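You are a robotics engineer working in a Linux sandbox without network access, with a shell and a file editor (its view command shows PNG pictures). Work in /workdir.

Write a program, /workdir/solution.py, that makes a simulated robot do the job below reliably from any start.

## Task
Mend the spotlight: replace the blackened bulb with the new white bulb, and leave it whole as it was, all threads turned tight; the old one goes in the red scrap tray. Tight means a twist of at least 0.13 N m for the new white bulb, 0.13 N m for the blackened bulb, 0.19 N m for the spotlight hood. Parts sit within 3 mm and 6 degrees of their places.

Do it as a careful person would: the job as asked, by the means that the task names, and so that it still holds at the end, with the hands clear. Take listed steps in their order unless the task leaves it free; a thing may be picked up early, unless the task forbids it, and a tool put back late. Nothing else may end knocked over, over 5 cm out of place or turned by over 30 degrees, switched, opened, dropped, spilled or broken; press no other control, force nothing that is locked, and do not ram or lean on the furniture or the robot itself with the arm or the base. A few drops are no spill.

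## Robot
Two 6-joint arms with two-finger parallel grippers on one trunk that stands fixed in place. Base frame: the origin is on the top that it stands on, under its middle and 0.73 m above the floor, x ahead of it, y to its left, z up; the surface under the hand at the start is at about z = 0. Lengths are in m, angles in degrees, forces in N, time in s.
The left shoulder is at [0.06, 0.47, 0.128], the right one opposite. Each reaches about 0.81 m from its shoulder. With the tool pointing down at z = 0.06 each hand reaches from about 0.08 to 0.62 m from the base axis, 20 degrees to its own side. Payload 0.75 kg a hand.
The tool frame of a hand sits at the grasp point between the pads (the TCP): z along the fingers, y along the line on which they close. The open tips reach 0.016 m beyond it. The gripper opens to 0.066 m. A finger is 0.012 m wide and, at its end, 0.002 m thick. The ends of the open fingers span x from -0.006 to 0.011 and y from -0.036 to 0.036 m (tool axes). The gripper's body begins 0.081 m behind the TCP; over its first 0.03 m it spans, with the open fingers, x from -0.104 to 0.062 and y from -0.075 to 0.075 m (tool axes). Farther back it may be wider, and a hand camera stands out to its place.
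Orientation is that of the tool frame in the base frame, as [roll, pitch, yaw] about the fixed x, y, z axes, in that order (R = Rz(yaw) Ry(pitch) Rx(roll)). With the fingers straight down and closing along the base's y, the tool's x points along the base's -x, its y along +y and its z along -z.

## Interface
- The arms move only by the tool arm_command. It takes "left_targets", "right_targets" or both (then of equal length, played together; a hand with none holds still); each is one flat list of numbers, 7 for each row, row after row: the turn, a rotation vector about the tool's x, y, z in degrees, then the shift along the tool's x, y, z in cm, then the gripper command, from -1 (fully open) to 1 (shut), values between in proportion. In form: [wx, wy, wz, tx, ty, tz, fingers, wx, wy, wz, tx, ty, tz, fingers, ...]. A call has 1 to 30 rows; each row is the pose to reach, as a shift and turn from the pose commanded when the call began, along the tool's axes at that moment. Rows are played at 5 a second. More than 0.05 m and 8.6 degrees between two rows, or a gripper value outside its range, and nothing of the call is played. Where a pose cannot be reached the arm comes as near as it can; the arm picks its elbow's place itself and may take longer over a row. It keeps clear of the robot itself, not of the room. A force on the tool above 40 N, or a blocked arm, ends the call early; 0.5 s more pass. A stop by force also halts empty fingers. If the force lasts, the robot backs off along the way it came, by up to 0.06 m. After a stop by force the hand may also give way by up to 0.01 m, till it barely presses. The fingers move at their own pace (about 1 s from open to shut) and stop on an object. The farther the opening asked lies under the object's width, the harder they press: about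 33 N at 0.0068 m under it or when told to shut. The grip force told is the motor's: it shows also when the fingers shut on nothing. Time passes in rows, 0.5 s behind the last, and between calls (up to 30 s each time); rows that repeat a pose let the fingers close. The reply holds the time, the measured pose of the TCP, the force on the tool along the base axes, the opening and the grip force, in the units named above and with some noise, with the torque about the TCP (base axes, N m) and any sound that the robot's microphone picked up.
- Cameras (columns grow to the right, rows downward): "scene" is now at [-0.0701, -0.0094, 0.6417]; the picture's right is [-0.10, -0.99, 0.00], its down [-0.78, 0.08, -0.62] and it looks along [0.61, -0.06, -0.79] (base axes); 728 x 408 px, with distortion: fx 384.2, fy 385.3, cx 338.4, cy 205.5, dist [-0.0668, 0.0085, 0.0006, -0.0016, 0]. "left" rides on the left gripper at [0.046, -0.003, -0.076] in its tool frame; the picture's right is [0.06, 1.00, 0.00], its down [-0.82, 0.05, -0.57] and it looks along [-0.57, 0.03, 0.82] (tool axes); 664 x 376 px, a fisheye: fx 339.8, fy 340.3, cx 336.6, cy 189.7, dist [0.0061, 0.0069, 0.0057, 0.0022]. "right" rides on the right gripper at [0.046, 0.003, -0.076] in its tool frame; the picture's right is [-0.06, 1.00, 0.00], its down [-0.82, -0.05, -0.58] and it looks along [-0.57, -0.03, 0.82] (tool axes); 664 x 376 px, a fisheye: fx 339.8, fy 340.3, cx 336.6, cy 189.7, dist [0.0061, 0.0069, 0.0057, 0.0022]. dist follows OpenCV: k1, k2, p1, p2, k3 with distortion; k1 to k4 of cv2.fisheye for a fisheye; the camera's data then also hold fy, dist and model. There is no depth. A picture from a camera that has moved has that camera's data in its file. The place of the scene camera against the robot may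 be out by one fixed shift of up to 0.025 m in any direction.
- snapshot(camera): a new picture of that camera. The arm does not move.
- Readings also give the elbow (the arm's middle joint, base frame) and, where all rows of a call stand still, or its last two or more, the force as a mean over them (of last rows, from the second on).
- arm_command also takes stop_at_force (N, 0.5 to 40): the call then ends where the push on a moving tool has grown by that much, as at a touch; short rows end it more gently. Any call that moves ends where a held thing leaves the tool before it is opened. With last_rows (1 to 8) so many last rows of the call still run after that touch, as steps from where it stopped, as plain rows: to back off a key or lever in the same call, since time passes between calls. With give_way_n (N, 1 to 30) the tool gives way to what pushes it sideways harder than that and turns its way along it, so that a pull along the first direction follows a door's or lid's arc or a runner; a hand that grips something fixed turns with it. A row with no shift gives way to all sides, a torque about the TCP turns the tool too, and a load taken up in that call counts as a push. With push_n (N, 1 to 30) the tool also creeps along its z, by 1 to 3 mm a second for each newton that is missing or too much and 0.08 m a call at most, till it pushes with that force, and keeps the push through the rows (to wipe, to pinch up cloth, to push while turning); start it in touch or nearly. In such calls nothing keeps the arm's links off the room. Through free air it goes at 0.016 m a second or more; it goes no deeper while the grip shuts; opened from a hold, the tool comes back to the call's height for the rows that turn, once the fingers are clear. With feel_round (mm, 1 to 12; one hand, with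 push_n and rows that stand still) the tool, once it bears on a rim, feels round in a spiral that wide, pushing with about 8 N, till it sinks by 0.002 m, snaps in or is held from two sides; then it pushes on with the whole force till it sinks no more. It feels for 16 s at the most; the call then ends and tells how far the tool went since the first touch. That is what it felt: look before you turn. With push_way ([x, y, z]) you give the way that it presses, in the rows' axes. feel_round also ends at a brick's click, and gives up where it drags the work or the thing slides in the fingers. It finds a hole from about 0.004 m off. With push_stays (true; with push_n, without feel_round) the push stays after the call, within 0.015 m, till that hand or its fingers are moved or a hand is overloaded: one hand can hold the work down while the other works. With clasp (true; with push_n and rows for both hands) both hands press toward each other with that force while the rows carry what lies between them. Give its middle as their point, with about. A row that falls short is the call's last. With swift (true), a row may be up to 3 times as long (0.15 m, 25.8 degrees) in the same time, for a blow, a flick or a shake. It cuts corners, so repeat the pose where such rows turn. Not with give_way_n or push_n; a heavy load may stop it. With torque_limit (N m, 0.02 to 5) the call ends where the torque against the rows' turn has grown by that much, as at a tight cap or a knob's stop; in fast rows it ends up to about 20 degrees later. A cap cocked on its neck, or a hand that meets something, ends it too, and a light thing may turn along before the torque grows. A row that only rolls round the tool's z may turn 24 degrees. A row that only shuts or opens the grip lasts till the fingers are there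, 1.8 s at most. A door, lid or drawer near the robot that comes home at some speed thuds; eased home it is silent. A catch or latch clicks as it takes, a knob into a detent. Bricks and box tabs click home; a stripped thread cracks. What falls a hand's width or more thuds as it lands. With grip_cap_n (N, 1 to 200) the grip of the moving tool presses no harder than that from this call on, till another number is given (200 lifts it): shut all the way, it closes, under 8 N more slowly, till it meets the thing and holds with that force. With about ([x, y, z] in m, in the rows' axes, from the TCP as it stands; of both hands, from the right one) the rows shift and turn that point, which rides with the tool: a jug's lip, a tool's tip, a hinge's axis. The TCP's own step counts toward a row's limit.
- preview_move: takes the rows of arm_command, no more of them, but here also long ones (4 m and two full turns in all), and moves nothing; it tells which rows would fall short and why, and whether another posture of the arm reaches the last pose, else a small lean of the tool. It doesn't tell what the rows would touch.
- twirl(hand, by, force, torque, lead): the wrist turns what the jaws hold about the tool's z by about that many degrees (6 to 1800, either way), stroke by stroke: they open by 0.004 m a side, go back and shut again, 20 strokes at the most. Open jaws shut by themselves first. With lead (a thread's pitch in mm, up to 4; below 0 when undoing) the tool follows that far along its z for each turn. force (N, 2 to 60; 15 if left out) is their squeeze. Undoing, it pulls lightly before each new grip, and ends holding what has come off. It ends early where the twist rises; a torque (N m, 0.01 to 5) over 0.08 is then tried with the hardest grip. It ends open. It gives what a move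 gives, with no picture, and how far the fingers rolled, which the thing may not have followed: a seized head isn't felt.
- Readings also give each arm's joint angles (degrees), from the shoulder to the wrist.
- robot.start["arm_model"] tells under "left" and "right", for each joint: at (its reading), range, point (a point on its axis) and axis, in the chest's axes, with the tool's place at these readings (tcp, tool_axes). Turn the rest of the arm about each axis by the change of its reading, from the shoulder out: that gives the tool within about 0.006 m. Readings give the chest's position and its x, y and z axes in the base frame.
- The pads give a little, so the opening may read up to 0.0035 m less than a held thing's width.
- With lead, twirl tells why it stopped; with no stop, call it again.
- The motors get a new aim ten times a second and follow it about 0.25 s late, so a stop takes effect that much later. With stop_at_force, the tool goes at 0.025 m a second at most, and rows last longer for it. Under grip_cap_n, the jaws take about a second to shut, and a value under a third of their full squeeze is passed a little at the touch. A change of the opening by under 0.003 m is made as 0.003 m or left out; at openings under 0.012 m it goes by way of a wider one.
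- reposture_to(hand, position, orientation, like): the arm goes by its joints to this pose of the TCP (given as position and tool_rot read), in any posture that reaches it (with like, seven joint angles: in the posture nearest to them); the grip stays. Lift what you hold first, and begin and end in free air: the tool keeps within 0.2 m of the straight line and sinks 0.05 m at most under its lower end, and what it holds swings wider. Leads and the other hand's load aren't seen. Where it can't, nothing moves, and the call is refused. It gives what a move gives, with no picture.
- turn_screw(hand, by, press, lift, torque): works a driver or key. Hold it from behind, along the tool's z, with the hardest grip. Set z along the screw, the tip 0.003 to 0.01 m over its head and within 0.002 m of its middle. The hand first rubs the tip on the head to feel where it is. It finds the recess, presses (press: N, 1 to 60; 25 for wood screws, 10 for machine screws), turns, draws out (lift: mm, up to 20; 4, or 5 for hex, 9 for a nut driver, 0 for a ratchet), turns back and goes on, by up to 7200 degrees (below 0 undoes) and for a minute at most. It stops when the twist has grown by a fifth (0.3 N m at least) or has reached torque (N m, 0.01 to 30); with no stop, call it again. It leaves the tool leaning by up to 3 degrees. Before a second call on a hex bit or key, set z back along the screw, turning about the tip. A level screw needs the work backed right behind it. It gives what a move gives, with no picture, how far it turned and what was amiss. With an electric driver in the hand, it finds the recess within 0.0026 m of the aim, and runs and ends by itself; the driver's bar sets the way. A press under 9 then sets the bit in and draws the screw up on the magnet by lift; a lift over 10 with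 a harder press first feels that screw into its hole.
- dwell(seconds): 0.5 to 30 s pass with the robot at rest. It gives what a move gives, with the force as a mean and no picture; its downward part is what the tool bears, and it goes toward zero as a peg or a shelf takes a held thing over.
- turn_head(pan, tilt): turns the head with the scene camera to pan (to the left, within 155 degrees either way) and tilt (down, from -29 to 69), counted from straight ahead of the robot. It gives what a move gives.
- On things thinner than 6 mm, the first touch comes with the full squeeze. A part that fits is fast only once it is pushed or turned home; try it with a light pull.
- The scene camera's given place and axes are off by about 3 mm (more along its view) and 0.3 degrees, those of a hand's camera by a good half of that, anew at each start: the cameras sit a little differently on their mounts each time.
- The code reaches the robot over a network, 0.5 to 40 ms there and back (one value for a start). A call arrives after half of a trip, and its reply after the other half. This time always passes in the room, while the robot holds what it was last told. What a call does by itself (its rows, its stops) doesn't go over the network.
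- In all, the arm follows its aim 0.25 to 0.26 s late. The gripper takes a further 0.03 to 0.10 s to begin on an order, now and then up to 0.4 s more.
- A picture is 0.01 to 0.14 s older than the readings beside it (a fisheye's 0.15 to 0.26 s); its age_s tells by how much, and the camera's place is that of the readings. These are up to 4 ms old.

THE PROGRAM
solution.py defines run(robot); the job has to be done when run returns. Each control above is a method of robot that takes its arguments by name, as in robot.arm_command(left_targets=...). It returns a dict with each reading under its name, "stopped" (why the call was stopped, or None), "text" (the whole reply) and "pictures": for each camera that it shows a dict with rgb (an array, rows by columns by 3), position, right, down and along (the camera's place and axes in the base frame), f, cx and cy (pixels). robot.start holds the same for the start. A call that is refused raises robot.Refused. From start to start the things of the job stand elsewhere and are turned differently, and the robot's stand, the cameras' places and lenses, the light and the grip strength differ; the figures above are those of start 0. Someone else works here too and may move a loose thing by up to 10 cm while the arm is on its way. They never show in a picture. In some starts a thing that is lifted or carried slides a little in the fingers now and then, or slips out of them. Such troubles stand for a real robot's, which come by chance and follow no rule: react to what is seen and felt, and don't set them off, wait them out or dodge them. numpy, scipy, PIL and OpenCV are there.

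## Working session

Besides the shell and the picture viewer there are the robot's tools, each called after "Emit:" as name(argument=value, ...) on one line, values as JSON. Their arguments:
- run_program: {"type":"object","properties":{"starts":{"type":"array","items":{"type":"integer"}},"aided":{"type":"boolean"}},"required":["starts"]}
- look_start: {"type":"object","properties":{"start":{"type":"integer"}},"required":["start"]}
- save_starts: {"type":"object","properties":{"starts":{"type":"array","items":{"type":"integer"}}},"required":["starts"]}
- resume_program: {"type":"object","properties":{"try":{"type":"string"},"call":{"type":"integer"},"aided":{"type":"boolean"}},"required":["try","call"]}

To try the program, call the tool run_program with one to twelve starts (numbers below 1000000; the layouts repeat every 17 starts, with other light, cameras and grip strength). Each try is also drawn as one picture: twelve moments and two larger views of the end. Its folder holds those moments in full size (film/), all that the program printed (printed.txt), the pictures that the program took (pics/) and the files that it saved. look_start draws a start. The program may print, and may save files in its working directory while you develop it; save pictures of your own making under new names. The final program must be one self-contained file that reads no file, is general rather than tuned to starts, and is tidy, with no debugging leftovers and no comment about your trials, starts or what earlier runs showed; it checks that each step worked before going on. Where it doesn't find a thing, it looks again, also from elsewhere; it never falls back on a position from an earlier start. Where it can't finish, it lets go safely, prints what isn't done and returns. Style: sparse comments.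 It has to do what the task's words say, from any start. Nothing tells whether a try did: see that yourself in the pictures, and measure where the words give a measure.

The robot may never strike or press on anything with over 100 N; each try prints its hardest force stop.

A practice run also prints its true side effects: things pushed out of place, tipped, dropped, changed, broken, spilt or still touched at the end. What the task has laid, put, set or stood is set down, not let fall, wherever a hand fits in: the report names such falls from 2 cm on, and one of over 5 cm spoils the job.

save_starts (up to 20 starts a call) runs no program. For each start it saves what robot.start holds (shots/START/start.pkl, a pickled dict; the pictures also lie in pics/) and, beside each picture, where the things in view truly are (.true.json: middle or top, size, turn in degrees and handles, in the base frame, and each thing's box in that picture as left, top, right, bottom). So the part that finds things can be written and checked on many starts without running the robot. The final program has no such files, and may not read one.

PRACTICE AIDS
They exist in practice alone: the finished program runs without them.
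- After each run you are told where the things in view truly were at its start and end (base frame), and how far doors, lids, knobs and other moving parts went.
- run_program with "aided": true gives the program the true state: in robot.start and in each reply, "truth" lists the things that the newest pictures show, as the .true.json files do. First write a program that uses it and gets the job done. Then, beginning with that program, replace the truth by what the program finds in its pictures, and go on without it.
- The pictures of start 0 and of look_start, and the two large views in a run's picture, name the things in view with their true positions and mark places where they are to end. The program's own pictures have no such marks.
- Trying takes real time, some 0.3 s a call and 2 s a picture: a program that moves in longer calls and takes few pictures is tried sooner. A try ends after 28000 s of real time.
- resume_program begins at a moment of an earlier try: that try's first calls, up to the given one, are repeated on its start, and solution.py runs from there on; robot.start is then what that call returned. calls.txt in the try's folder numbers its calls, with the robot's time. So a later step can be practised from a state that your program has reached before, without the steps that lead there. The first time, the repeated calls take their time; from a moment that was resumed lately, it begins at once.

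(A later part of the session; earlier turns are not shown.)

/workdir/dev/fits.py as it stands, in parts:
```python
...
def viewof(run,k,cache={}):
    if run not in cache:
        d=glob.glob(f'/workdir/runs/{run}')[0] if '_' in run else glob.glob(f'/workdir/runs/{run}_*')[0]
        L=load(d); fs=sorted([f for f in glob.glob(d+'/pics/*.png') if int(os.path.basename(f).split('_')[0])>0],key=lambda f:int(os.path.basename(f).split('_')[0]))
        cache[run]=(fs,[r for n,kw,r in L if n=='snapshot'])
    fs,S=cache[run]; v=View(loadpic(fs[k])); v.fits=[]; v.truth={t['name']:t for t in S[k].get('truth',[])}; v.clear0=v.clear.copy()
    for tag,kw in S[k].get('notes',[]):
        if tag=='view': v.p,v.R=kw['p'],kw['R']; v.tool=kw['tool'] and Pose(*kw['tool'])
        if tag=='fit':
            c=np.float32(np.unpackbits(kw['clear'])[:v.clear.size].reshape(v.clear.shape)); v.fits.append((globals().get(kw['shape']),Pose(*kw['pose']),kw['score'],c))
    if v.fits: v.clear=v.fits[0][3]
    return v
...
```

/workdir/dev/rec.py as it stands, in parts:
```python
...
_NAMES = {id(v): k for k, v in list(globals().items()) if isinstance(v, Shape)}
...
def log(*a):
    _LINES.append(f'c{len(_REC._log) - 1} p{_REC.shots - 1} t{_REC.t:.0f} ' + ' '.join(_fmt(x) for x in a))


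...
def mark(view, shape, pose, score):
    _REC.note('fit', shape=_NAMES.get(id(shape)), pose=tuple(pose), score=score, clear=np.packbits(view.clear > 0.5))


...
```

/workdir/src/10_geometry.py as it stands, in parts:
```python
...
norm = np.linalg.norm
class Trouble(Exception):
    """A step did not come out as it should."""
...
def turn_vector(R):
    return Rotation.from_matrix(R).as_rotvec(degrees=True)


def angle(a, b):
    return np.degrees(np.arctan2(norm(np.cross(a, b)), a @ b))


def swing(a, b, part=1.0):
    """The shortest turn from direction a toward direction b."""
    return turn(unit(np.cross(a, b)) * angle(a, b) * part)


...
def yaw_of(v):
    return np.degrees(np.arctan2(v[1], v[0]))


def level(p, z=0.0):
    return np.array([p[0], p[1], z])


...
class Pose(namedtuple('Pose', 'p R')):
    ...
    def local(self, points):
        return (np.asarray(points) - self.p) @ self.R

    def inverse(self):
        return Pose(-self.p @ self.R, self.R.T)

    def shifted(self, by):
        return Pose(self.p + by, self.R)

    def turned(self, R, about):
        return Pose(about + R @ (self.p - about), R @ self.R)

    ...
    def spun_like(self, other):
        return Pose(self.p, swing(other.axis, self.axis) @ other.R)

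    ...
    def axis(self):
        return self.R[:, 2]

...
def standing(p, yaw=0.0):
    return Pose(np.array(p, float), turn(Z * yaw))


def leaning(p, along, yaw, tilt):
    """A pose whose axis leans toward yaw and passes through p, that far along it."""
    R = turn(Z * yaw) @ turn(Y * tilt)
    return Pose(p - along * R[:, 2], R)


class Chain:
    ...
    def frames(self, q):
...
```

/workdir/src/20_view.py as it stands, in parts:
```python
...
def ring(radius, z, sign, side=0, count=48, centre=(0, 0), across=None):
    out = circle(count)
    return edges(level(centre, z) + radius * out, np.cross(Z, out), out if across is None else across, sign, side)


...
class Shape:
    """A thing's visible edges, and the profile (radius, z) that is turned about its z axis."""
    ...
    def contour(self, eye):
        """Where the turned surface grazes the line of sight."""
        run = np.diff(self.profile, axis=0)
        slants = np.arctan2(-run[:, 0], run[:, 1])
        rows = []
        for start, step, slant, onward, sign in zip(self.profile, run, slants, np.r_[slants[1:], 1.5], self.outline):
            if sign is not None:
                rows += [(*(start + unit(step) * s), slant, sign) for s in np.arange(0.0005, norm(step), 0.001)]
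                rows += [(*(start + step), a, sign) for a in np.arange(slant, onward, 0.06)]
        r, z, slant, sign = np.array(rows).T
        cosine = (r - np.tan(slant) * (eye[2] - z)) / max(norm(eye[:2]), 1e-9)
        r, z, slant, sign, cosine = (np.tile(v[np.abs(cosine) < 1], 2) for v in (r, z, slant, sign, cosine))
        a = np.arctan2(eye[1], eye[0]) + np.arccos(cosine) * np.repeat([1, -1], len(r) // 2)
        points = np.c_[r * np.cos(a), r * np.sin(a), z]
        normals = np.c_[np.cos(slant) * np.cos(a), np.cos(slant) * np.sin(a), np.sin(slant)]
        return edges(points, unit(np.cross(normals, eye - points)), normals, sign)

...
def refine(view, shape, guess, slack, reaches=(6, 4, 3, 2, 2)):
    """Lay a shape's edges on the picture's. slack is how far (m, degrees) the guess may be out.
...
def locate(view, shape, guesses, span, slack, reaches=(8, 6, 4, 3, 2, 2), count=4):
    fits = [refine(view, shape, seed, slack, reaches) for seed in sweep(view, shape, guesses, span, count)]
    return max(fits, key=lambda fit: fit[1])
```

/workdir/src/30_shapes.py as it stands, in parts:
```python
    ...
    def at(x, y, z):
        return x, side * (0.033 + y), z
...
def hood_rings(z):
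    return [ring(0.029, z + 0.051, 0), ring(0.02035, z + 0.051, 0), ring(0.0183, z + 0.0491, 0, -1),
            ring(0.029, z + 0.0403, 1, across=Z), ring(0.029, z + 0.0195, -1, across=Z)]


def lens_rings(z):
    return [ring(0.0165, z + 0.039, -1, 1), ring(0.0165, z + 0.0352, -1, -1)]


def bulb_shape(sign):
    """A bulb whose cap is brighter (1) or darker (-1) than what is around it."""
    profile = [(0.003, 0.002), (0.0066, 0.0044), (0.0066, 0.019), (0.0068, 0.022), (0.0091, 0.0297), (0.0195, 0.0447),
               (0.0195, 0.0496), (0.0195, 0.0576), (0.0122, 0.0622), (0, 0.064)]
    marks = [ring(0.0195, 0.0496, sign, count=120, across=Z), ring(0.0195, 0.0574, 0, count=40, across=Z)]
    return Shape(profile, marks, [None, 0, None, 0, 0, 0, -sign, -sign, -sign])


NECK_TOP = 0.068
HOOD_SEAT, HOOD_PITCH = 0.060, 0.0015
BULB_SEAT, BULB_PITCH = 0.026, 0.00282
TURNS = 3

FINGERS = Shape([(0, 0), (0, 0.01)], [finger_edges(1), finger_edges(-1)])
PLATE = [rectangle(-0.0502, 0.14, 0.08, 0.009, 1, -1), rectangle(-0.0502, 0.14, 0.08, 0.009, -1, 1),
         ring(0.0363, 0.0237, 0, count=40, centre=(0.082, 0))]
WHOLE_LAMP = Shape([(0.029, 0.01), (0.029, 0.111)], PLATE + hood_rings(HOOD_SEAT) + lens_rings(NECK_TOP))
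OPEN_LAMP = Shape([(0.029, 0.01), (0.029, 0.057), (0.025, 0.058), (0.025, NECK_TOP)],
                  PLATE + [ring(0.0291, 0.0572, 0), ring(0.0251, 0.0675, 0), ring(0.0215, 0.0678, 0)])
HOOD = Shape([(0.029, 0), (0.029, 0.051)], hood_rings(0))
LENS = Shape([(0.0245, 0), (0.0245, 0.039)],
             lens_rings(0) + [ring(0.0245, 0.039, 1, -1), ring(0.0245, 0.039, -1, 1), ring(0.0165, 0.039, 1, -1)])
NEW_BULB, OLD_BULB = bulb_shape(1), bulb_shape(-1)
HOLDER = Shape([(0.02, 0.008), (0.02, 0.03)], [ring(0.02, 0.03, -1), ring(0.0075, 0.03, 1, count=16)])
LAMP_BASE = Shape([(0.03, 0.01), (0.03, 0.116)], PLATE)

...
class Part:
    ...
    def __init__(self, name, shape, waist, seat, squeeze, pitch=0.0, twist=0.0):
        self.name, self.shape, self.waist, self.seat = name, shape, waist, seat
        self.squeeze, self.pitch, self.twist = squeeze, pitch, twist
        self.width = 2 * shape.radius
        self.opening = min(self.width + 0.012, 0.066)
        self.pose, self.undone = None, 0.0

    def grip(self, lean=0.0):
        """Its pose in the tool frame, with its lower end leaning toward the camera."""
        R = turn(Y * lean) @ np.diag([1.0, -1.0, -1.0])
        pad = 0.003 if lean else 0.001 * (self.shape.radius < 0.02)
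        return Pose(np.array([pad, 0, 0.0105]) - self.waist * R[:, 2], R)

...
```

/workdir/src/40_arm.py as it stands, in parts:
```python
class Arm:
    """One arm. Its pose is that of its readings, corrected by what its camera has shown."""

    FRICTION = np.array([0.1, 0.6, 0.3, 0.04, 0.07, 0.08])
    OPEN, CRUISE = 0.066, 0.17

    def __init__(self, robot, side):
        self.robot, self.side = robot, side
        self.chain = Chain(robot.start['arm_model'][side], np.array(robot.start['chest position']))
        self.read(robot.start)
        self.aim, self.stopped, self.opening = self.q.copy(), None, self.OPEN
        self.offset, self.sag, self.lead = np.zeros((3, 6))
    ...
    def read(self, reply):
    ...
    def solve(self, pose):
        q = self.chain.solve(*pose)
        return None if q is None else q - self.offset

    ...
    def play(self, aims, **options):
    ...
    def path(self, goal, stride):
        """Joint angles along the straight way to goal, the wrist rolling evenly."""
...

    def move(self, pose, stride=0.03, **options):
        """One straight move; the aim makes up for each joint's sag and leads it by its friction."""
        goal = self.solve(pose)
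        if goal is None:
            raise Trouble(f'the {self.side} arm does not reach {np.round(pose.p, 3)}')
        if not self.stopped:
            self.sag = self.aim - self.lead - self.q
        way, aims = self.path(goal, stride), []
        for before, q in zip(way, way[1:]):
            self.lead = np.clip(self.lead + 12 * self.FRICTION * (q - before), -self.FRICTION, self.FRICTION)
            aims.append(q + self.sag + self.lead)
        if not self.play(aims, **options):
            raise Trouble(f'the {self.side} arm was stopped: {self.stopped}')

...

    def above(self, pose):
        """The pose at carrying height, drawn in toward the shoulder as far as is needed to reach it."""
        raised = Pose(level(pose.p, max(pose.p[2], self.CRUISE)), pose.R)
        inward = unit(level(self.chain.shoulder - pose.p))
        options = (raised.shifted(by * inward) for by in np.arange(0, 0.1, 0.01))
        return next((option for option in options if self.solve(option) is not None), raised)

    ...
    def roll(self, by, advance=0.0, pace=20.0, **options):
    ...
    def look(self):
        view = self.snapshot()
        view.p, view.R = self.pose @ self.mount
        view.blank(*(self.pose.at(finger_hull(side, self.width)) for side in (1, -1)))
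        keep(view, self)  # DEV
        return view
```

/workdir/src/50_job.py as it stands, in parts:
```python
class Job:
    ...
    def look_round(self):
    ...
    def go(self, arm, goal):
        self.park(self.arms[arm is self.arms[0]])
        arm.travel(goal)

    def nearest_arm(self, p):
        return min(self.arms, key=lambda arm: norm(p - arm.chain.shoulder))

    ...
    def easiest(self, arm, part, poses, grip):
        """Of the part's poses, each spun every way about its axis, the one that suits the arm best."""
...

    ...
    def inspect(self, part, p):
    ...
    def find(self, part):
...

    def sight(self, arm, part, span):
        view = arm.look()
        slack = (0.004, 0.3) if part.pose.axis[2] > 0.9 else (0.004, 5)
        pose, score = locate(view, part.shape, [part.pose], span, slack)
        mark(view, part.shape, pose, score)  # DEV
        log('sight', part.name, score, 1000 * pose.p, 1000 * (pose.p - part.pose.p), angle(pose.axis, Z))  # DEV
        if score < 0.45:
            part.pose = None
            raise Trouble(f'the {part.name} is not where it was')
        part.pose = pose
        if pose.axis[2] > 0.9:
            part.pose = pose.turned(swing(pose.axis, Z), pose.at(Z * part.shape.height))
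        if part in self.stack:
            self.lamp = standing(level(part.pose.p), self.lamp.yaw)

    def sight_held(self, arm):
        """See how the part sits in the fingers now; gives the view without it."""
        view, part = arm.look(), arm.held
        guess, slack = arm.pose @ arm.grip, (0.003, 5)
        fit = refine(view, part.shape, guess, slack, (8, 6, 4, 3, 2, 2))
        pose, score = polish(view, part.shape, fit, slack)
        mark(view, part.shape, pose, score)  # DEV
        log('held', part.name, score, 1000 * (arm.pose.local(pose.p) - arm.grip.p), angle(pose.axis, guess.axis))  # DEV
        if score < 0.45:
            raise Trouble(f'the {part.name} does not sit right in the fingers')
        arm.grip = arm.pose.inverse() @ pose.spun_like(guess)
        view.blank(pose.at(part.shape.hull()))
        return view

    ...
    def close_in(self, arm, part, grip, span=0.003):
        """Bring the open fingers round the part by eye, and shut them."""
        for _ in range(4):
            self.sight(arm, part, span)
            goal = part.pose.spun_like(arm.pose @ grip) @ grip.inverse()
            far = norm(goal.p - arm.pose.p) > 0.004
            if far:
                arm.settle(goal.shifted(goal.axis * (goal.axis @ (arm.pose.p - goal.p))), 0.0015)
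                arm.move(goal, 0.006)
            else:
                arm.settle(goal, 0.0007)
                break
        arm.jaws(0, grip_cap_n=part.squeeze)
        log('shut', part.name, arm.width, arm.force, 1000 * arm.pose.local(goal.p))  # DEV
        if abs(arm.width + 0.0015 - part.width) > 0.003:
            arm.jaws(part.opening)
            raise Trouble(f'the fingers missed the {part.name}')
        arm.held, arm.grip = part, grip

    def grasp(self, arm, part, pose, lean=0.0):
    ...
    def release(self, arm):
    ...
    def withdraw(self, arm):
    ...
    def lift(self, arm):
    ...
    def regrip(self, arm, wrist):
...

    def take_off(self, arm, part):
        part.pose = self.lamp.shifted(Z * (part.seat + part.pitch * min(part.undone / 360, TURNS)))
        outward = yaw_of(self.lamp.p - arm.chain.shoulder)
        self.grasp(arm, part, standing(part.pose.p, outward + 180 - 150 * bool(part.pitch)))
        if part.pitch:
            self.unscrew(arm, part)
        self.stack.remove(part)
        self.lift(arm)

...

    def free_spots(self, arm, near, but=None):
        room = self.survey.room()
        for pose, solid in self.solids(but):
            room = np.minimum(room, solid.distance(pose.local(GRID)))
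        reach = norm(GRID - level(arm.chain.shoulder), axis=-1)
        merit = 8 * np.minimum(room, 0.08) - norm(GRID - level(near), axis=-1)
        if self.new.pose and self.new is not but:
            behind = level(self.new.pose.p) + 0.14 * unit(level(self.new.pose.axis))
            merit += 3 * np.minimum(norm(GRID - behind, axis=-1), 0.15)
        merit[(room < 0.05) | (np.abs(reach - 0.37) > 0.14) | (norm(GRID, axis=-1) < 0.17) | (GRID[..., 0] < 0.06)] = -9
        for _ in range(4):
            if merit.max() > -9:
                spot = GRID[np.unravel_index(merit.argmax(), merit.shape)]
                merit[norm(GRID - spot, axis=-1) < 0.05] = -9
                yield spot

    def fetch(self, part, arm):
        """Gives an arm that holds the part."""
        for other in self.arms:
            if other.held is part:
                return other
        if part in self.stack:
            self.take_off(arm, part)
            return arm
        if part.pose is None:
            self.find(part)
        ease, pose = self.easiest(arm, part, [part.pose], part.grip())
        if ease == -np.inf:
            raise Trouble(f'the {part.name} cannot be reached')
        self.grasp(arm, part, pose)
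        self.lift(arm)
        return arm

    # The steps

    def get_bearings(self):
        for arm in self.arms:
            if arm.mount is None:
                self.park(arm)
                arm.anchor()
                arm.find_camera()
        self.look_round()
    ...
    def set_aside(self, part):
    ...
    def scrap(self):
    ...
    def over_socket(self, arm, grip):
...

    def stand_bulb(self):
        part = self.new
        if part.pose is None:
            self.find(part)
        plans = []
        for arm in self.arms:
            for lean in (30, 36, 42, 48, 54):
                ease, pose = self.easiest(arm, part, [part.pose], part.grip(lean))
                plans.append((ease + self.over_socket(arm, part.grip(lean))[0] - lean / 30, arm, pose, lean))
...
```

View /workdir/pics/a.png

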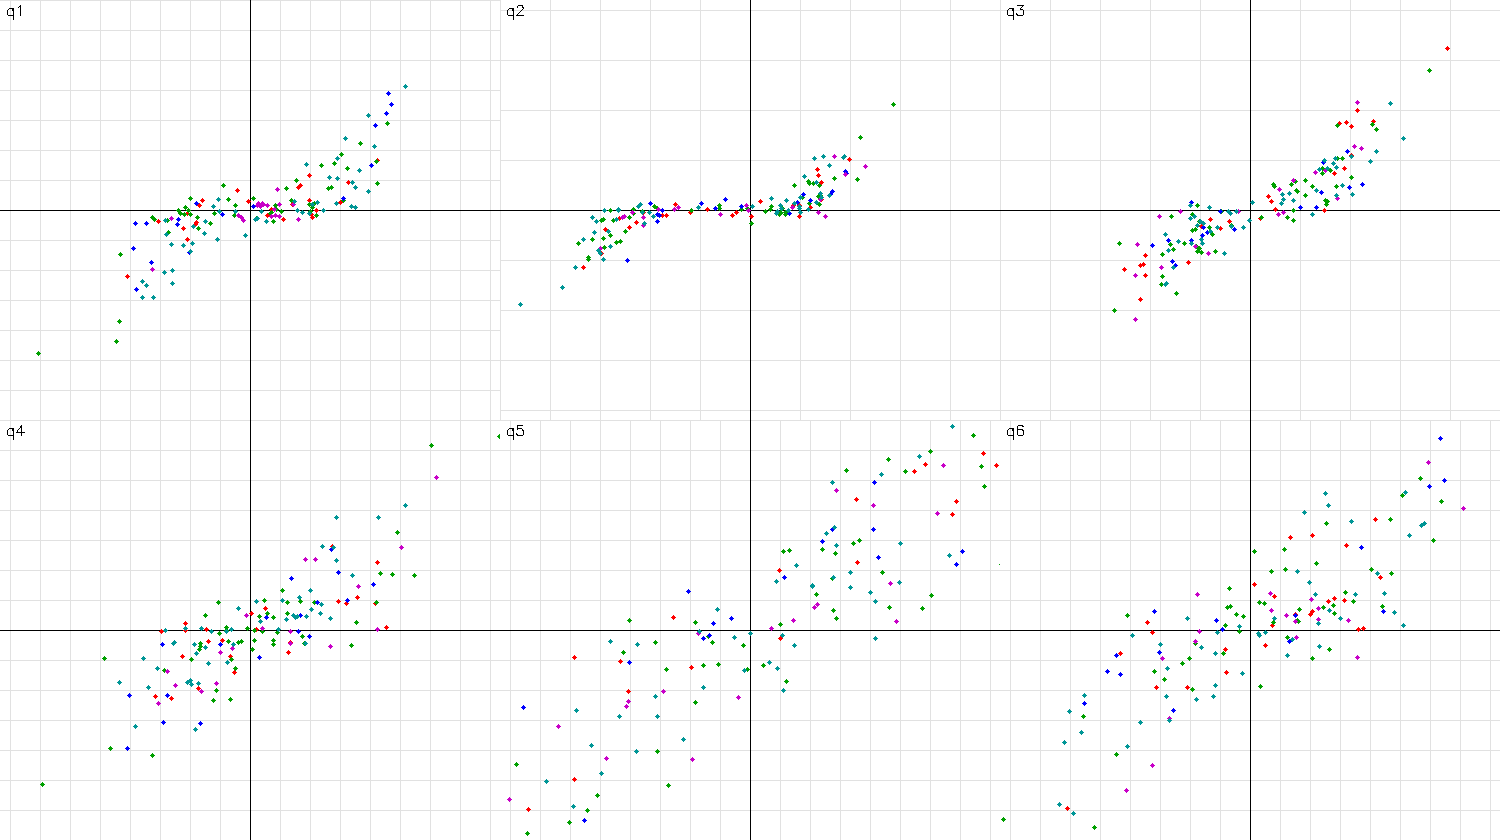

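```bash
cd /workdir && python - <<'EOF'
s=open('/workdir/src/40_arm.py').read()
s=s.replace("[0.1, 0.6, 0.3, 0.04, 0.07, 0.08]","[0.17, 0.75, 0.35, 0.08, 0.12, 0.1]")
a=s.index("    def move("); b=s.index("    def above(")
s=s[:a]+'''    def move(self, pose, stride=0.03, aside=(0, 0)):
        """One straight move; the aim makes up for each joint's sag and leads it by its friction.

        aside is a small level shift that is left to the wrist, whose joints stick least."""
        goal = self.solve(pose)
        if goal is None:
            raise Trouble(f'the {self.side} arm does not reach {np.round(pose.p, 3)}')
        if not self.stopped:
            self.sag = self.aim - self.lead - self.q
        here, _, points, axes = self.chain.frames(goal)
        self.sag[3:5] += np.degrees(np.linalg.solve(np.cross(axes, here - points)[3:5, :2].T, aside[:2]))
        way, aims = self.path(goal, stride), []
        for before, q in zip(way, way[1:]):
            self.lead = np.clip(self.lead + 12 * self.FRICTION * (q - before), -self.FRICTION, self.FRICTION)
            aims.append(q + self.sag + self.lead)
        if not self.play(aims):
            raise Trouble(f'the {self.side} arm was stopped: {self.stopped}')

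    def miss(self, pose):
        """How far the fingers, or the lower end of what they hold, are from where pose would put them."""
        point = self.grip.p if self.held else np.zeros(3)
        return pose.at(point) - self.pose.at(point)

    def settle(self, pose, within=0.0004):
        for _ in range(6):
            if norm(self.miss(pose)) < 0.0018 and norm(turn_vector(pose.R.T @ self.pose.R)) < 1:
                break
            self.move(pose, 0.01)
            log('  settle', -1000 * self.miss(pose), turn_vector(self.pose.R @ pose.R.T), self.force)  # DEV
        for _ in range(7):
            if norm(self.miss(pose)[:2]) < within:
                break
            self.move(self.pose, aside=0.8 * self.miss(pose))
            log('  trim', -1000 * self.miss(pose), turn_vector(self.pose.R @ pose.R.T), self.force)  # DEV

    def feel(self, by, force, line=None):
        """Go up or down that far in short steps, unless something resists with that force; tells whether it did.

        With line, a pose, the tool is kept plumb with it."""
        start, sign = self.pose.p[2], np.sign(by)
        for _ in range(int(abs(by) / 0.001) + 12):
            if sign * (self.pose.p[2] - start - by) > 0:
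                return False
            self.move(self.pose.shifted(sign * 0.002 * Z), aside=0.7 * self.miss(line or self.pose))
            log('  feel', -1000 * self.miss(line or self.pose)[:2], 1000 * (self.pose.p[2] - start), self.force)  # DEV
            if -sign * self.force[2] > force:
                break
        return True

'''+s[b:]
open('/workdir/src/40_arm.py','w').write(s)

s=open('/workdir/src/20_view.py').read()
s=s.replace("np.arange(slant, onward, 0.06)","np.arange(slant, onward, 0.03)")
open('/workdir/src/20_view.py','w').write(s)

s=open('/workdir/src/30_shapes.py').read()
a=s.index("def bulb_shape"); b=s.index("NECK_TOP =")
s=s[:a]+'''def bulb_shape(sign):
    """A bulb whose cap is brighter (1) or darker (-1) than what is around it, and so looks larger or smaller."""
    r = 0.0193 + 0.0002 * sign
    profile = [(0.003, 0.002), (0.0066, 0.0044), (0.0066, 0.019), (0.0068, 0.022), (0.0091, 0.0297), (r, 0.0447),
               (r, 0.0496), (r, 0.0576), (0.0122, 0.0622), (0, 0.064)]
    marks = [ring(r, 0.0496, sign, count=120, across=Z), ring(r, 0.0574, 0, count=40, across=Z)]
    return Shape(profile, marks, [None, 0, None, 0, 0, 0, -sign, -sign, -sign])


def lamp_with(shape, z):
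    """The lamp with its uppermost part at that height."""
    if shape is HOOD:
        return Shape([(0.029, 0.01), (0.029, z + HOOD.height)], PLATE + hood_rings(z) + lens_rings(NECK_TOP))
    marks = shape.marks + np.eye(11)[2] * z
    if shape is LENS:
        return Shape(BARREL + [(LENS.radius, z + LENS.height)], PLATE + [marks, ring(0.0291, 0.0572, 0)])
    head = shape.profile[6:] + [0, z]
    return Shape(BARREL + [(shape.radius, NECK_TOP - 0.0004), *head], [OPEN_LAMP.marks, marks[:120:2]],
                 [None] * 5 + shape.outline[6:])


'''+s[b:]
s=s.replace('''WHOLE_LAMP = Shape([(0.029, 0.01), (0.029, 0.111)], PLATE + hood_rings(HOOD_SEAT) + lens_rings(NECK_TOP))
OPEN_LAMP = Shape([(0.029, 0.01), (0.029, 0.057), (0.025, 0.058), (0.025, NECK_TOP)],
                  PLATE + [ring''','''BARREL = [(0.029, 0.01), (0.029, 0.057), (0.025, 0.058), (0.025, NECK_TOP - 0.0005)]
OPEN_LAMP = Shape(BARREL, PLATE + [ring''')
s=s.replace("LAMP_BASE = ","WHOLE_LAMP = lamp_with(HOOD, HOOD_SEAT)\nLAMP_BASE = ")
s=s.replace("self.pose, self.undone = None, 0.0","self.pose, self.proud = None, 0.0")
open('/workdir/src/30_shapes.py','w').write(s)

s=open('/workdir/src/50_job.py').read()
a=s.index("    def sight(self"); b=s.index("    def sight_held")
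s=s[:a]+'''    def sight_loose(self, arm, part, span):
        view = arm.look()
        flat = part.shape.outline is None and part.pose.axis[2] > 0.9
        guess = part.pose.turned(swing(part.pose.axis, Z), part.pose.p) if flat else part.pose
        pose, score = locate(view, part.shape, [guess], span, (0.004, 0.1 if flat else 5))
        mark(view, part.shape, pose, score)  # DEV
        log('sight', part.name, score, 1000 * pose.p, 1000 * (pose.p - part.pose.p), angle(pose.axis, Z))  # DEV
        part.pose = pose if score > 0.42 else None
        if part.pose is None:
            raise Trouble(f'the {part.name} is not where it was')

    def sight_lamp(self, arm, span):
        """See where the lamp is, and how far its uppermost part stands proud of its seat."""
        view, part, slack = arm.look(), self.stack[-1], (0.004, 1)
        first = locate(view, lamp_with(part.shape, part.seat + part.proud), [self.lamp], span, slack)[0]
        heights = np.arange(-0.0015, TURNS * part.pitch + 0.005, 0.00075)
        fits = [refine(view, lamp_with(part.shape, part.seat + z), first, slack, (3, 2, 2)) for z in heights]
        best = np.argmax([score for _, score in fits])
        pose, score = fits[best]
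        mark(view, (part.shape, part.seat + heights[best]), pose, score)  # DEV
        log('lamp+', part.name, score, 1000 * heights[best], 1000 * pose.at(Z * 0.09), pose.yaw, angle(pose.axis, Z))  # DEV
        if score < 0.45:
            raise Trouble('the spotlight is not as it was')
        part.proud = heights[best]
        waist = pose.at(Z * (part.seat + part.proud + part.waist))
        self.lamp, part.pose = standing(level(waist), pose.yaw), standing(waist - Z * part.waist)

'''+s[b:]
s=s.replace("            self.sight(arm, part, span)\n","""            if part in self.stack:
                self.sight_lamp(arm, span)
            else:
                self.sight_loose(arm, part, span)
""").replace("arm.settle(goal, 0.0007)","arm.settle(goal)")
s=s.replace("            far = norm(goal.p - arm.pose.p) > 0.004\n            if far:\n","            if norm(goal.p - arm.pose.p) > 0.008:\n                span = 0.003\n")
a=s.index("    def take_off"); b=s.index("    def free_spots")
s=s[:a]+'''    def over_lamp(self, arm, z, wrist):
        """An upright pose on the lamp's axis that the hand grips with its wrist rolled so far."""
        return standing(level(self.lamp.p, z), yaw_of(arm.chain.shoulder - self.lamp.p) - wrist)

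    def take_off(self, arm, part):
        self.grasp(arm, part, self.over_lamp(arm, part.seat + part.proud, 150 if part.pitch else 0))
        if part.pitch:
            self.unscrew(arm, part)
        self.stack.remove(part)
        self.lift(arm)

    def unscrew(self, arm, part):
        for stroke in range(10):
            if stroke:
                self.regrip(arm, 155)
            else:
                arm.roll(-60, -part.pitch / 6, 6)
            by = -155 - arm.wrist
            free = arm.roll(by, part.pitch * by / 360, torque_limit=0.2)
            nearly_off = part.proud > (TURNS - 1.1) * part.pitch or stroke > 2
            if (nearly_off or not free) and not arm.feel(0.007, 7):
                return
        raise Trouble(f'the {part.name} does not come off')

    def set_down(self, arm, pose):
        self.go(arm, pose.shifted(0.04 * Z) @ arm.grip.inverse())
        self.sight_held(arm)
        goal = pose @ arm.grip.inverse()
        arm.settle(goal.shifted(0.008 * Z), 0.002)
        arm.feel(-0.011 if arm.held.shape.outline else -0.02, 4)
        log('touch', 1000 * (arm.pose.p - goal.p))  # DEV
        self.release(arm)
        self.withdraw(arm)

'''+s[b:]
a=s.index("    def fetch"); b=s.index("    # The steps")
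s=s[:a]+'''    def holding(self, part):
        return next((arm for arm in self.arms if arm.held is part), None)

    def pick_up(self, part, ways):
        """Take a loose part in the easiest of these ways (arm, lean, merit); gives the arm, or None."""
        plans = []
        for arm, lean, merit in ways:
            ease, pose = self.easiest(arm, part, [part.pose], part.grip(lean))
            plans.append((ease + merit, arm, pose, lean))
        ease, arm, pose, lean = max(plans, key=lambda plan: plan[0])
        log('pick', part.name, arm.side, lean, [plan[0] for plan in plans])  # DEV
        if ease == -np.inf:
            return None
        self.grasp(arm, part, pose, lean)
        self.lift(arm)
        return arm

    def fetch(self, part, arm):
        """Gives an arm that holds the part."""
        if self.holding(part):
            return self.holding(part)
        if part in self.stack:
            self.take_off(arm, part)
            return arm
        if part.pose is None:
            self.find(part)
        if not self.pick_up(part, [(arm, 0, 0)]):
            raise Trouble(f'the {part.name} cannot be reached')
        return arm

'''+s[b:]
a=s.index("    def stand_bulb"); 
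s=s[:a]+'''    def lay_handy(self, arm, ways):
        """Lay the held bulb down so that it can be taken in one of these ways."""
        part = arm.held
        taker, lean, _ = max(ways, key=lambda way: way[2] - abs(way[1] - 42) / 6)
        for spot in self.free_spots(taker, arm.pose.p, part):
            plans = []
            for yaw in range(0, 360, 20):
                pose = leaning(level(spot, 0.0205), part.waist, yaw, 75)
                ease, spun = self.easiest(arm, part, [pose], arm.grip)
                plans.append((ease + 2 * self.easiest(taker, part, [pose], part.grip(lean))[0], spun))
            ease, pose = max(plans, key=lambda plan: plan[0])
            log('handy', spot, ease, yaw_of(pose.axis))  # DEV
            if ease > -np.inf:
                self.set_down(arm, pose)
                part.pose = None
                self.inspect(part, spot)
                return
        raise Trouble('there is no room to turn the new bulb round')

    def take_bulb(self):
        """Take the new bulb so that the hand can stand it in the socket; gives the arm."""
        part = self.new
        ways = [(arm, lean, self.over_socket(arm, part.grip(lean))[0] - lean / 30)
                for arm in self.arms for lean in (30, 36, 42, 48, 54)]
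        anyhow = [(arm, lean, 0) for arm in self.arms for lean in (45, 65, 80, 95, -65, -80, -95)]
        for _ in range(3):
            if part.pose is None and not self.holding(part):
                self.find(part)
            arm = self.holding(part) or self.pick_up(part, ways) or self.pick_up(part, anyhow)
            if arm is None:
                break
            if arm.grip.p[0] > 0 and self.over_socket(arm, arm.grip)[0] > -np.inf:
                return arm
            self.lay_handy(arm, ways)
        raise Trouble('the new bulb cannot be taken')

    def stand_bulb(self):
        part, arm = self.new, self.take_bulb()
        upright = self.over_socket(arm, arm.grip)[1]
        asides = [Pose(upright.at([0.09, y, 0.065]), upright.R) @ arm.grip.inverse() for y in (-0.055, 0.055)]
        self.go(arm, max(asides, key=lambda tool: self.ease(arm, tool, part)))
        for span in (0.02, 0.005, 0.002):
            view = self.sight_held(arm)
            lamp, score = locate(view, OPEN_LAMP, [self.lamp], span, (0.004, 1))
            mark(view, OPEN_LAMP, lamp, score)  # DEV
            log('lamp', score, 1000 * lamp.at(Z * 0.05), angle(lamp.axis, Z))  # DEV
            if score < 0.4:
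                raise Trouble('the spotlight is not where it was')
            self.lamp = standing(level(lamp.at(Z * 0.05)), lamp.yaw)
            goal = Pose(lamp.at(Z * 0.053), lamp.R).spun_like(upright) @ arm.grip.inverse()
            if span > 0.01:
                arm.settle(goal.shifted(0.04 * Z), 0.002)
            arm.settle(goal)
        arm.feel(-0.03, 7)
        log('tip', 1000 * lamp.local((arm.pose @ arm.grip).p))  # DEV
        self.sight_held(arm)
        log('tip', 1000 * lamp.local((arm.pose @ arm.grip).p))  # DEV
        self.release(arm)
        self.stack.append(part)
        part.proud = TURNS * part.pitch
        self.withdraw(arm)

    def tighten(self, arm, part):
        for _ in range(12):
            starting = part.proud > (TURNS - 0.4) * part.pitch
            if starting:
                arm.feel(-0.006, 7)
            by = min(150 - arm.wrist, 150 if starting else 360)
            free = arm.roll(by, part.pitch * by / 360, torque_limit=0.15)
            while not free and arm.twist < part.twist and arm.wrist < 165:
                arm.roll(3)
            if arm.twist >= part.twist:
                self.release(arm)
                self.sight_lamp(arm, 0.003)
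                self.withdraw(arm)
                return
            self.regrip(arm, -155)
        raise Trouble(f'the {part.name} does not tighten')

    def screw_bulb(self):
        arm, part = self.nearest_arm(self.lamp.p), self.new
        self.grasp(arm, part, self.over_lamp(arm, part.seat + part.proud, -50))
        self.tighten(arm, part)

    def put_back(self, part):
        arm = self.fetch(part, self.nearest_arm(self.lamp.p))
        top = self.stack[-1].seat + self.stack[-1].shape.height
        pose = self.over_lamp(arm, 0, -50)
        self.go(arm, pose.shifted(Z * (top + 0.015)) @ arm.grip.inverse())
        view = self.sight_held(arm)
        lamp, score = locate(view, LAMP_BASE, [self.lamp], 0.01, (0.003, 0.5))
        mark(view, LAMP_BASE, lamp, score)  # DEV
        log('lamp', score, 1000 * lamp.at(Z * 0.09), angle(lamp.axis, Z))  # DEV
        goal = pose.shifted(Z * (top + 0.004)) @ arm.grip.inverse()
        arm.settle(goal)
        arm.feel(-0.06, 5, goal)
        log('base', 1000 * self.lamp.local((arm.pose @ arm.grip).p))  # DEV
        if (arm.pose @ arm.grip).p[2] > part.seat + TURNS * part.pitch + 0.003:
            raise Trouble(f'the {part.name} does not go on')
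        self.stack.append(part)
        part.proud = TURNS * part.pitch
        if part.pitch:
            self.tighten(arm, part)
        else:
            self.release(arm)
            self.sight_lamp(arm, 0.003)
            self.withdraw(arm)


def run(robot):
    job = Job(robot)
    job.get_bearings()
    job.set_aside(job.hood)
    job.set_aside(job.lens)
    job.scrap()
    job.stand_bulb()
    job.screw_bulb()
    job.put_back(job.lens)
    job.put_back(job.hood)
    job.look_round()
'''
open('/workdir/src/50_job.py','w').write(s)
s=open('/workdir/dev/rec.py').read()
s=s.replace("shape=_NAMES.get(id(shape))","shape=_NAMES.get(id(shape)) or f'lamp_with({_NAMES[id(shape[0])]},{float(shape[1])})'")
open('/workdir/dev/rec.py','w').write(s)
s=open('/workdir/dev/fits.py').read()
s=s.replace("globals().get(kw['shape'])","eval(kw['shape'])")
open('/workdir/dev/fits.py','w').write(s)
EOF
./build.sh
```

```text
1351 solution.py
```

Emit:
run_program(starts=[0,5,10], aided=true)

```text
start 0: the program ran to its end; ended at 114 s after 78 calls; force stops 0; side effects: none; picture: runs/020_start0/film.png
truly, at the start (base frame, m): swivel spotlight middle [0.333, -0.043, 0.034], turned -86.0 degrees; frosted lens middle [0.288, -0.046, 0.099], turned -86.0 degrees; new white bulb middle [0.183, -0.178, 0.019], turned -165.0 degrees; spotlight hood middle [0.288, -0.046, 0.086], turned -86.0 degrees; dud tray top [0.21, 0.185, 0.004], turned -92.0 degrees; bulb board middle [0.242, -0.212, 0.015], turned -88.0 degrees; red scrap tray middle [0.21, 0.185, 0.015], turned -92.0 degrees; leaflet middle [0.56, 0.01, 0.133], turned -91.0 degrees
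truly, at the end (base frame, m): swivel spotlight middle [0.333, -0.043, 0.034], turned -86.0 degrees; frosted lens middle [0.289, -0.046, 0.099], turned -86.0 degrees; new white bulb middle [0.183, -0.178, 0.019], turned -165.0 degrees; spotlight hood middle [0.288, -0.046, 0.09], turned 68.0 degrees; dud tray top [0.21, 0.185, 0.004], turned -92.0 degrees; bulb board middle [0.242, -0.212, 0.015], turned -88.0 degrees; yellow napkin middle [0.287, 0.592, 0.023], its own corners [[0.274, 0.602, 0.007], [0.323, 0.527, 0.005], [0.292, 0.556, 0.046], [0.3, 0.644, 0.005]], 15% lying open; white linen tub middle [0.3, 0.595, 0.015], turned -90.0 degrees; leaflet middle [0.56, 0.01, 0.133], turned -91.0 degrees; red scrap tray middle [0.21, 0.185, 0.015], turned -92.0 degrees
CRASH Trouble('the right arm was stopped: stopped in row 7 (right hand): the held thing left the tool; the commanded pose is now the measured one') set_aside:1118 fetch:1094 take_off:1031 lift:1013 move:691

start 5: the program ran to its end; ended at 264 s after 185 calls; force stops 0; side effects: none; picture: runs/020_start5/film.png
truly, at the start (base frame, m): swivel spotlight middle [0.311, -0.023, 0.034], turned -96.0 degrees; frosted lens middle [0.266, -0.019, 0.099], turned -96.0 degrees; new white bulb middle [0.301, -0.199, 0.015], turned -110.0 degrees; spotlight hood middle [0.266, -0.019, 0.086], turned -96.0 degrees; dud tray top [0.288, 0.179, 0.004], turned -70.0 degrees; red scrap tray middle [0.288, 0.179, 0.015], turned -70.0 degrees; leaflet middle [0.573, -0.023, 0.133], turned -99.0 degrees; bulb board middle [0.208, -0.236, 0.015], turned -69.0 degrees
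truly, at the end (base frame, m): swivel spotlight middle [0.31, -0.024, 0.034], turned -96.0 degrees; reflector collar middle [0.062, -0.239, 0.014], turned -66.0 degrees; frosted lens middle [0.062, -0.239, 0.031], turned -66.0 degrees; new white bulb middle [0.301, -0.199, 0.015], turned -110.0 degrees; spotlight hood middle [0.112, -0.128, 0.026], turned -80.0 degrees; blackened bulb middle [0.288, 0.231, 0.019], turned 160.0 degrees; dud tray top [0.288, 0.179, 0.004], turned -70.0 degrees; red scrap tray middle [0.288, 0.179, 0.015], turned -70.0 degrees; leaflet middle [0.573, -0.023, 0.133], turned -99.0 degrees; bulb board middle [0.208, -0.236, 0.015], turned -69.0 degrees; yellow napkin middle [0.287, 0.592, 0.023], its own corners [[0.274, 0.602, 0.007], [0.323, 0.527, 0.005], [0.292, 0.556, 0.046], [0.3, 0.644, 0.005]], 15% lying open; white linen tub middle [0.3, 0.595, 0.015], turned -90.0 degrees
CRASH Trouble('the left arm does not reach [0.318 0.155 0.17 ]') scrap:1141 set_down:1054 withdraw:1007 rise:733 move:681

start 10: the program ran to its end; ended at 418 s after 334 calls; force stops 0; side effects: new bulb is still touched; picture: runs/020_start10/film.png
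truly, at the start (base frame, m): swivel spotlight middle [0.321, -0.035, 0.034], turned -93.0 degrees; frosted lens middle [0.276, -0.032, 0.099], turned -93.0 degrees; new white bulb middle [0.215, -0.262, 0.018], turned 46.0 degrees; spotlight hood middle [0.276, -0.032, 0.086], turned -93.0 degrees; dud tray top [0.291, 0.182, 0.004], turned -121.0 degrees; red scrap tray middle [0.291, 0.182, 0.015], turned -121.0 degrees; bulb board middle [0.254, -0.228, 0.015], turned -60.0 degrees; leaflet middle [0.565, 0.008, 0.133], turned -96.0 degrees
truly, at the end (base frame, m): swivel spotlight middle [0.321, -0.035, 0.034], turned -93.0 degrees; reflector collar middle [0.402, -0.276, 0.014], turned -133.0 degrees; frosted lens middle [0.401, -0.277, 0.031], turned -134.0 degrees; new white bulb middle [0.276, -0.032, 0.066], turned 105.0 degrees; spotlight hood middle [0.121, -0.123, 0.026], turned -87.0 degrees; blackened bulb middle [0.273, 0.206, 0.019], turned -30.0 degrees; dud tray top [0.291, 0.182, 0.004], turned -121.0 degrees; bulb board middle [0.255, -0.227, 0.015], turned -60.0 degrees; red scrap tray middle [0.291, 0.182, 0.015], turned -121.0 degrees; leaflet middle [0.565, 0.008, 0.133], turned -96.0 degrees
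CRASH Trouble('the new bulb does not sit right in the fingers') stand_bulb:1202 sight_held:962
```

```bash
cd /workdir/dev && sed -n '14,200p' ../runs/020_start0/log.txt | cut -c1-110 ; echo; tail -42 ../runs/020_start10/log.txt | cut -c1-110
```

```text
c29 p6 t45 inspect new bulb 0.7574 [ 0.18  -0.173  0.019] 14.55 61.76
c35 p7 t56 lamp+ hood 0.8271 0 [281.8 -41.   89.5] 3.843 0.2314
c38 p8 t59 lamp+ hood 0.7933 0 [282.1 -41.5  89.4] 3.744 0.3129
c39 p8 t60   trim [-0.751  0.717 -0.778] [0.131 0.083 0.002] [0.2 0.3 0.5]
c40 p8 t60   trim [-0.9 -0.5 -2.9] [-0.173  0.18   0.106] [0.9 0.8 1. ]
c41 p8 t61   trim [-0.9 -0.5 -3. ] [-0.173  0.181  0.106] [-1.3 -1.3  0.2]
c42 p8 t62   trim [ 0.7  0.5 -3.1] [ 0.142 -0.315  0.009] [-0.6 -0.7 -0.2]
c43 p8 t63   trim [ 0.4 -0.  -3.1] [ 0.039 -0.217  0.009] [-0.6 -2.6 -0.9]
c44 p8 t64 shut hood 0.0564 [-1.4 -2.5  0.1] [ 0.   0.  -3.1]
c45 p8 t67   roll -60 91.68 -0.04466 [-1.6 -3.2  2.6] 0.0564 [281.7 -41.7  97.3]
c46 p8 t70   roll -246.7 -154.6 -0.03806 [-0.6 -1.8  4.1] 0.0564 [282.8 -41.4  98.3]
c48 p8 t75   roll 310.3 154.4 -0.008324 [-0.5 -0.6  0.1] 0.066 [282.1 -41.9  97.5]
c50 p9 t76 lamp+ hood 0.7861 1.5 [281.8 -41.5  89.1] 3.74 0.3699
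c51 p9 t76   settle [0.6 0.4 3. ] [ 0.306 -0.021  0.089] [-0.1  0.7 -2.1]
c52 p9 t77   settle [-0.049 -0.167  0.294] [ 0.22  -0.134 -0.498] [0.3 1.  0.3]
c53 p9 t78 shut hood 0.057 [ 0.  -1.3  0.1] [ 0.242 -0.256 -0.691]
c54 p9 t82   roll -310 -154.5 -0.04535 [-1.5 -3.6  0.8] 0.057 [282.2 -41.8 101.8]
c56 p9 t87   roll 310.3 154.9 0.002021 [ 0.3 -0.8  0.5] 0.066 [282.4 -41.6  99.8]
c58 p10 t88 lamp+ hood 0.7586 3 [282.1 -41.3  88.9] 3.766 0.3279
c59 p10 t89   settle [-0.6 -0.3  2. ] [-0.071  0.07  -0.123] [ 1.1  1.4 -2.9]
c60 p10 t90   settle [-0.321  0.826 -0.146] [ 0.308 -0.231  0.399] [0.7 1.7 1.7]
c61 p10 t90   trim [-0.3  0.3 -1.1] [ 0.311 -0.128  0.407] [0.5 2.9 0.4]
c62 p10 t91   trim [-0.3  0.2 -1.1] [ 0.211 -0.125  0.404] [ 0.4 -0.5 -1.2]
c63 p10 t92 shut hood 0.0564 [-1.5 -2.1 -0.1] [ 1.1 -0.  -0.9]
c64 p10 t96   roll -309.6 -154.3 -0.03415 [-1.3 -2.5  4.2] 0.0564 [281.6 -42.3 103.2]
c65 p10 t97   feel [-0. -0.] 0.1013 [  0.3   0.3 -10.7]
c67 p10 t102   roll 309.9 154.9 -0.009426 [ 0.7  0.5 -0.5] 0.066 [282.8 -40.7 108.6]
c69 p11 t103 lamp+ hood 0.7726 4.5 [282.1 -41.3  88.9] 3.922 0.2175
c70 p11 t104   settle [0.334 0.208 0.497] [ 0.21  -0.341 -0.073] [-0.3  0.4  1.1]
c71 p11 t105 shut hood 0.057 [-1.1 -1.9  2.8] [-0.094 -0.127 -0.621]
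c72 p11 t109   roll -310 -154.7 0.004469 [0.8 2.6 4. ] 0.057 [282.7 -41.7 104.2]
c73 p11 t109   feel [-0. -0.] 0.1166 [ 1.2  1.2 -2.5]
c74 p11 t110   feel [-0. -0.] 2.316 [ 1.   4.8 -3. ]
c75 p11 t111   feel [-0. -0.] 4.935 [ 0.8  0.1 -2.5]
c76 p11 t111   feel [-0. -0.] 6.639 [ 0.1  0.  -1.8]
c77 p11 t112   feel [-0. -0.] 9.139 [ 0.3  0.3 -2.5]
c78 p11 t114 REPLY stopped in row 7 (right hand): the held thing left the tool; the commanded pose is now the 
c78 p11 t114 CRASH Trouble('the right arm was stopped: stopped in row 7 (right hand): the held thing left the 
c78 p11 t114 END cpu 5.874

c295 p34 t389   settle [ 1.6 -0.4  1.8] [0.03  0.097 0.316] [ 0.8 -0.7  1.6]
c296 p34 t390   settle [-1.6 -0.6 -1.2] [ 0.059  0.019 -0.206] [ 1.  -2.9  0.6]
c297 p34 t391   settle [ 0.645  0.162 -0.117] [-0.155  0.01   0.03 ] [ 2.2 -2.9 -1.1]
c298 p34 t392   trim [0.529 0.389 0.176] [-0.239  0.223  0.428] [ 1.3 -3.  -0.8]
c299 p34 t392   trim [-0.546  0.042 -0.01 ] [-0.359  0.495  0.363] [ 0.6 -3.3 -0.5]
c300 p34 t393   trim [-1.   0.8 -0.3] [-0.207  0.642  0.295] [ 1.4 -1.4 -1.6]
c301 p34 t394   trim [0.21  0.172 0.294] [-0.128 -0.062 -0.203] [ 0.3 -2.1 -0.5]
c303 p35 t395 held new bulb 0.5522 [-0.077 -0.379  0.152] 0.488
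c303 p35 t395 lamp 0.7356 [284.  -31.1  50.2] 0.791
c304 p35 t396   trim [ 0.8 -1.2  0.4] [-0.614  0.118 -0.408] [ 1.2 -3.  -2.1]
c305 p35 t397   trim [ 0.684 -0.651  0.142] [-0.633  0.439  0.122] [ 1.6 -2.3 -1.9]
c306 p35 t398   trim [ 0.1  1.3 -0.9] [-0.202  0.705  0.25 ] [ 0.4 -2.  -2.4]
c307 p35 t398   trim [ 0.324  0.341 -0.182] [-0.445  0.765  0.319] [ 1.2 -2.8 -1.1]
c308 p35 t399   trim [-0.877 -0.134  0.15 ] [-0.7  1.1  0.3] [ 0.9 -2.1 -1.2]
c309 p35 t400   trim [1.1 0.3 0.6] [-0.568  0.553  0.551] [ 2.  -2.  -1.2]
c310 p35 t400   trim [-0.265 -0.368  0.737] [-0.747  0.966  0.653] [ 0.5 -2.5 -1.4]
c312 p36 t402 held new bulb 0.5587 [ 0.036 -0.255 -0.028] 0.3063
c312 p36 t402 lamp 0.7449 [284.1 -31.5  50.4] 0.8302
c313 p36 t402   settle [-2.6 -0.4 -1.4] [ 0.063  0.299 -0.426] [-0.9  4.1 -0.5]
c314 p36 t403   settle [-0.728 -0.469 -0.858] [0.06  0.063 0.068] [-0.7  0.7  0. ]
c315 p36 t404   trim [ 2.1  0.4 -0.4] [ 0.248 -0.671  0.129] [-0.5  1.2 -1. ]
c316 p36 t405   trim [-0.447 -0.532 -0.568] [-0.022  0.279  0.467] [-0.7  1.9 -1.3]
c317 p36 t405   trim [-0.253 -0.616 -0.378] [-0.02   0.284  0.665] [ 0.6  1.2 -1.8]
c318 p36 t406   trim [ 0.611 -0.612 -0.07 ] [-0.027  0.035  0.565] [-0.4  0.8 -1.5]
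c319 p36 t407   trim [ 0.439 -0.743  0.031] [-0.056  0.105  0.598] [ 0.   0.3 -1.2]
c320 p36 t408   trim [-2.2  2.1 -2.1] [0.658 0.725 0.425] [-0.6  0.7 -0.9]
c321 p36 t408   trim [ 0.424 -0.162  0.632] [ 0.238 -0.105  0.159] [-0.1  0.5  0.2]
c322 p36 t409   feel [-0. -0.] -2.414 [-0.1  0.   1.1]
c323 p36 t410   feel [-0. -0.] -6.028 [ 0.2 -0.2  0. ]
c324 p36 t411   feel [-0. -0.] -6.839 [0.7 0.4 2.2]
c325 p36 t412   feel [-0. -0.] -8.742 [0.1 0.  1.5]
c326 p36 t412   feel [-0. -0.] -9.855 [0.1 0.1 2. ]
c327 p36 t413   feel [-0. -0.] -11.56 [0.3 0.2 0.8]
c328 p36 t414   feel [-0. -0.] -14.18 [ 0.6 -1.1  0.9]
c329 p36 t414   feel [-0. -0.] -16.19 [ 0.1 -1.3  1.4]
c330 p36 t415   feel [-0. -0.] -18.82 [-0.2  0.1  1.2]
c331 p36 t416   feel [-0. -0.] -20.22 [-2.   3.2  5.8]
c332 p36 t417   feel [-0. -0.] -20.22 [-4.3 10.2 11.3]
c332 p36 t417 tip [ 0.5 -0.3 33.4]
c334 p37 t418 held new bulb 0.4273 [ 0.098 -0.072 -0.016] 0.1869
c334 p37 t418 CRASH Trouble('the new bulb does not sit right in the fingers') stand_bulb:1202 sight_held:962
c334 p37 t418 END cpu 21.04
```

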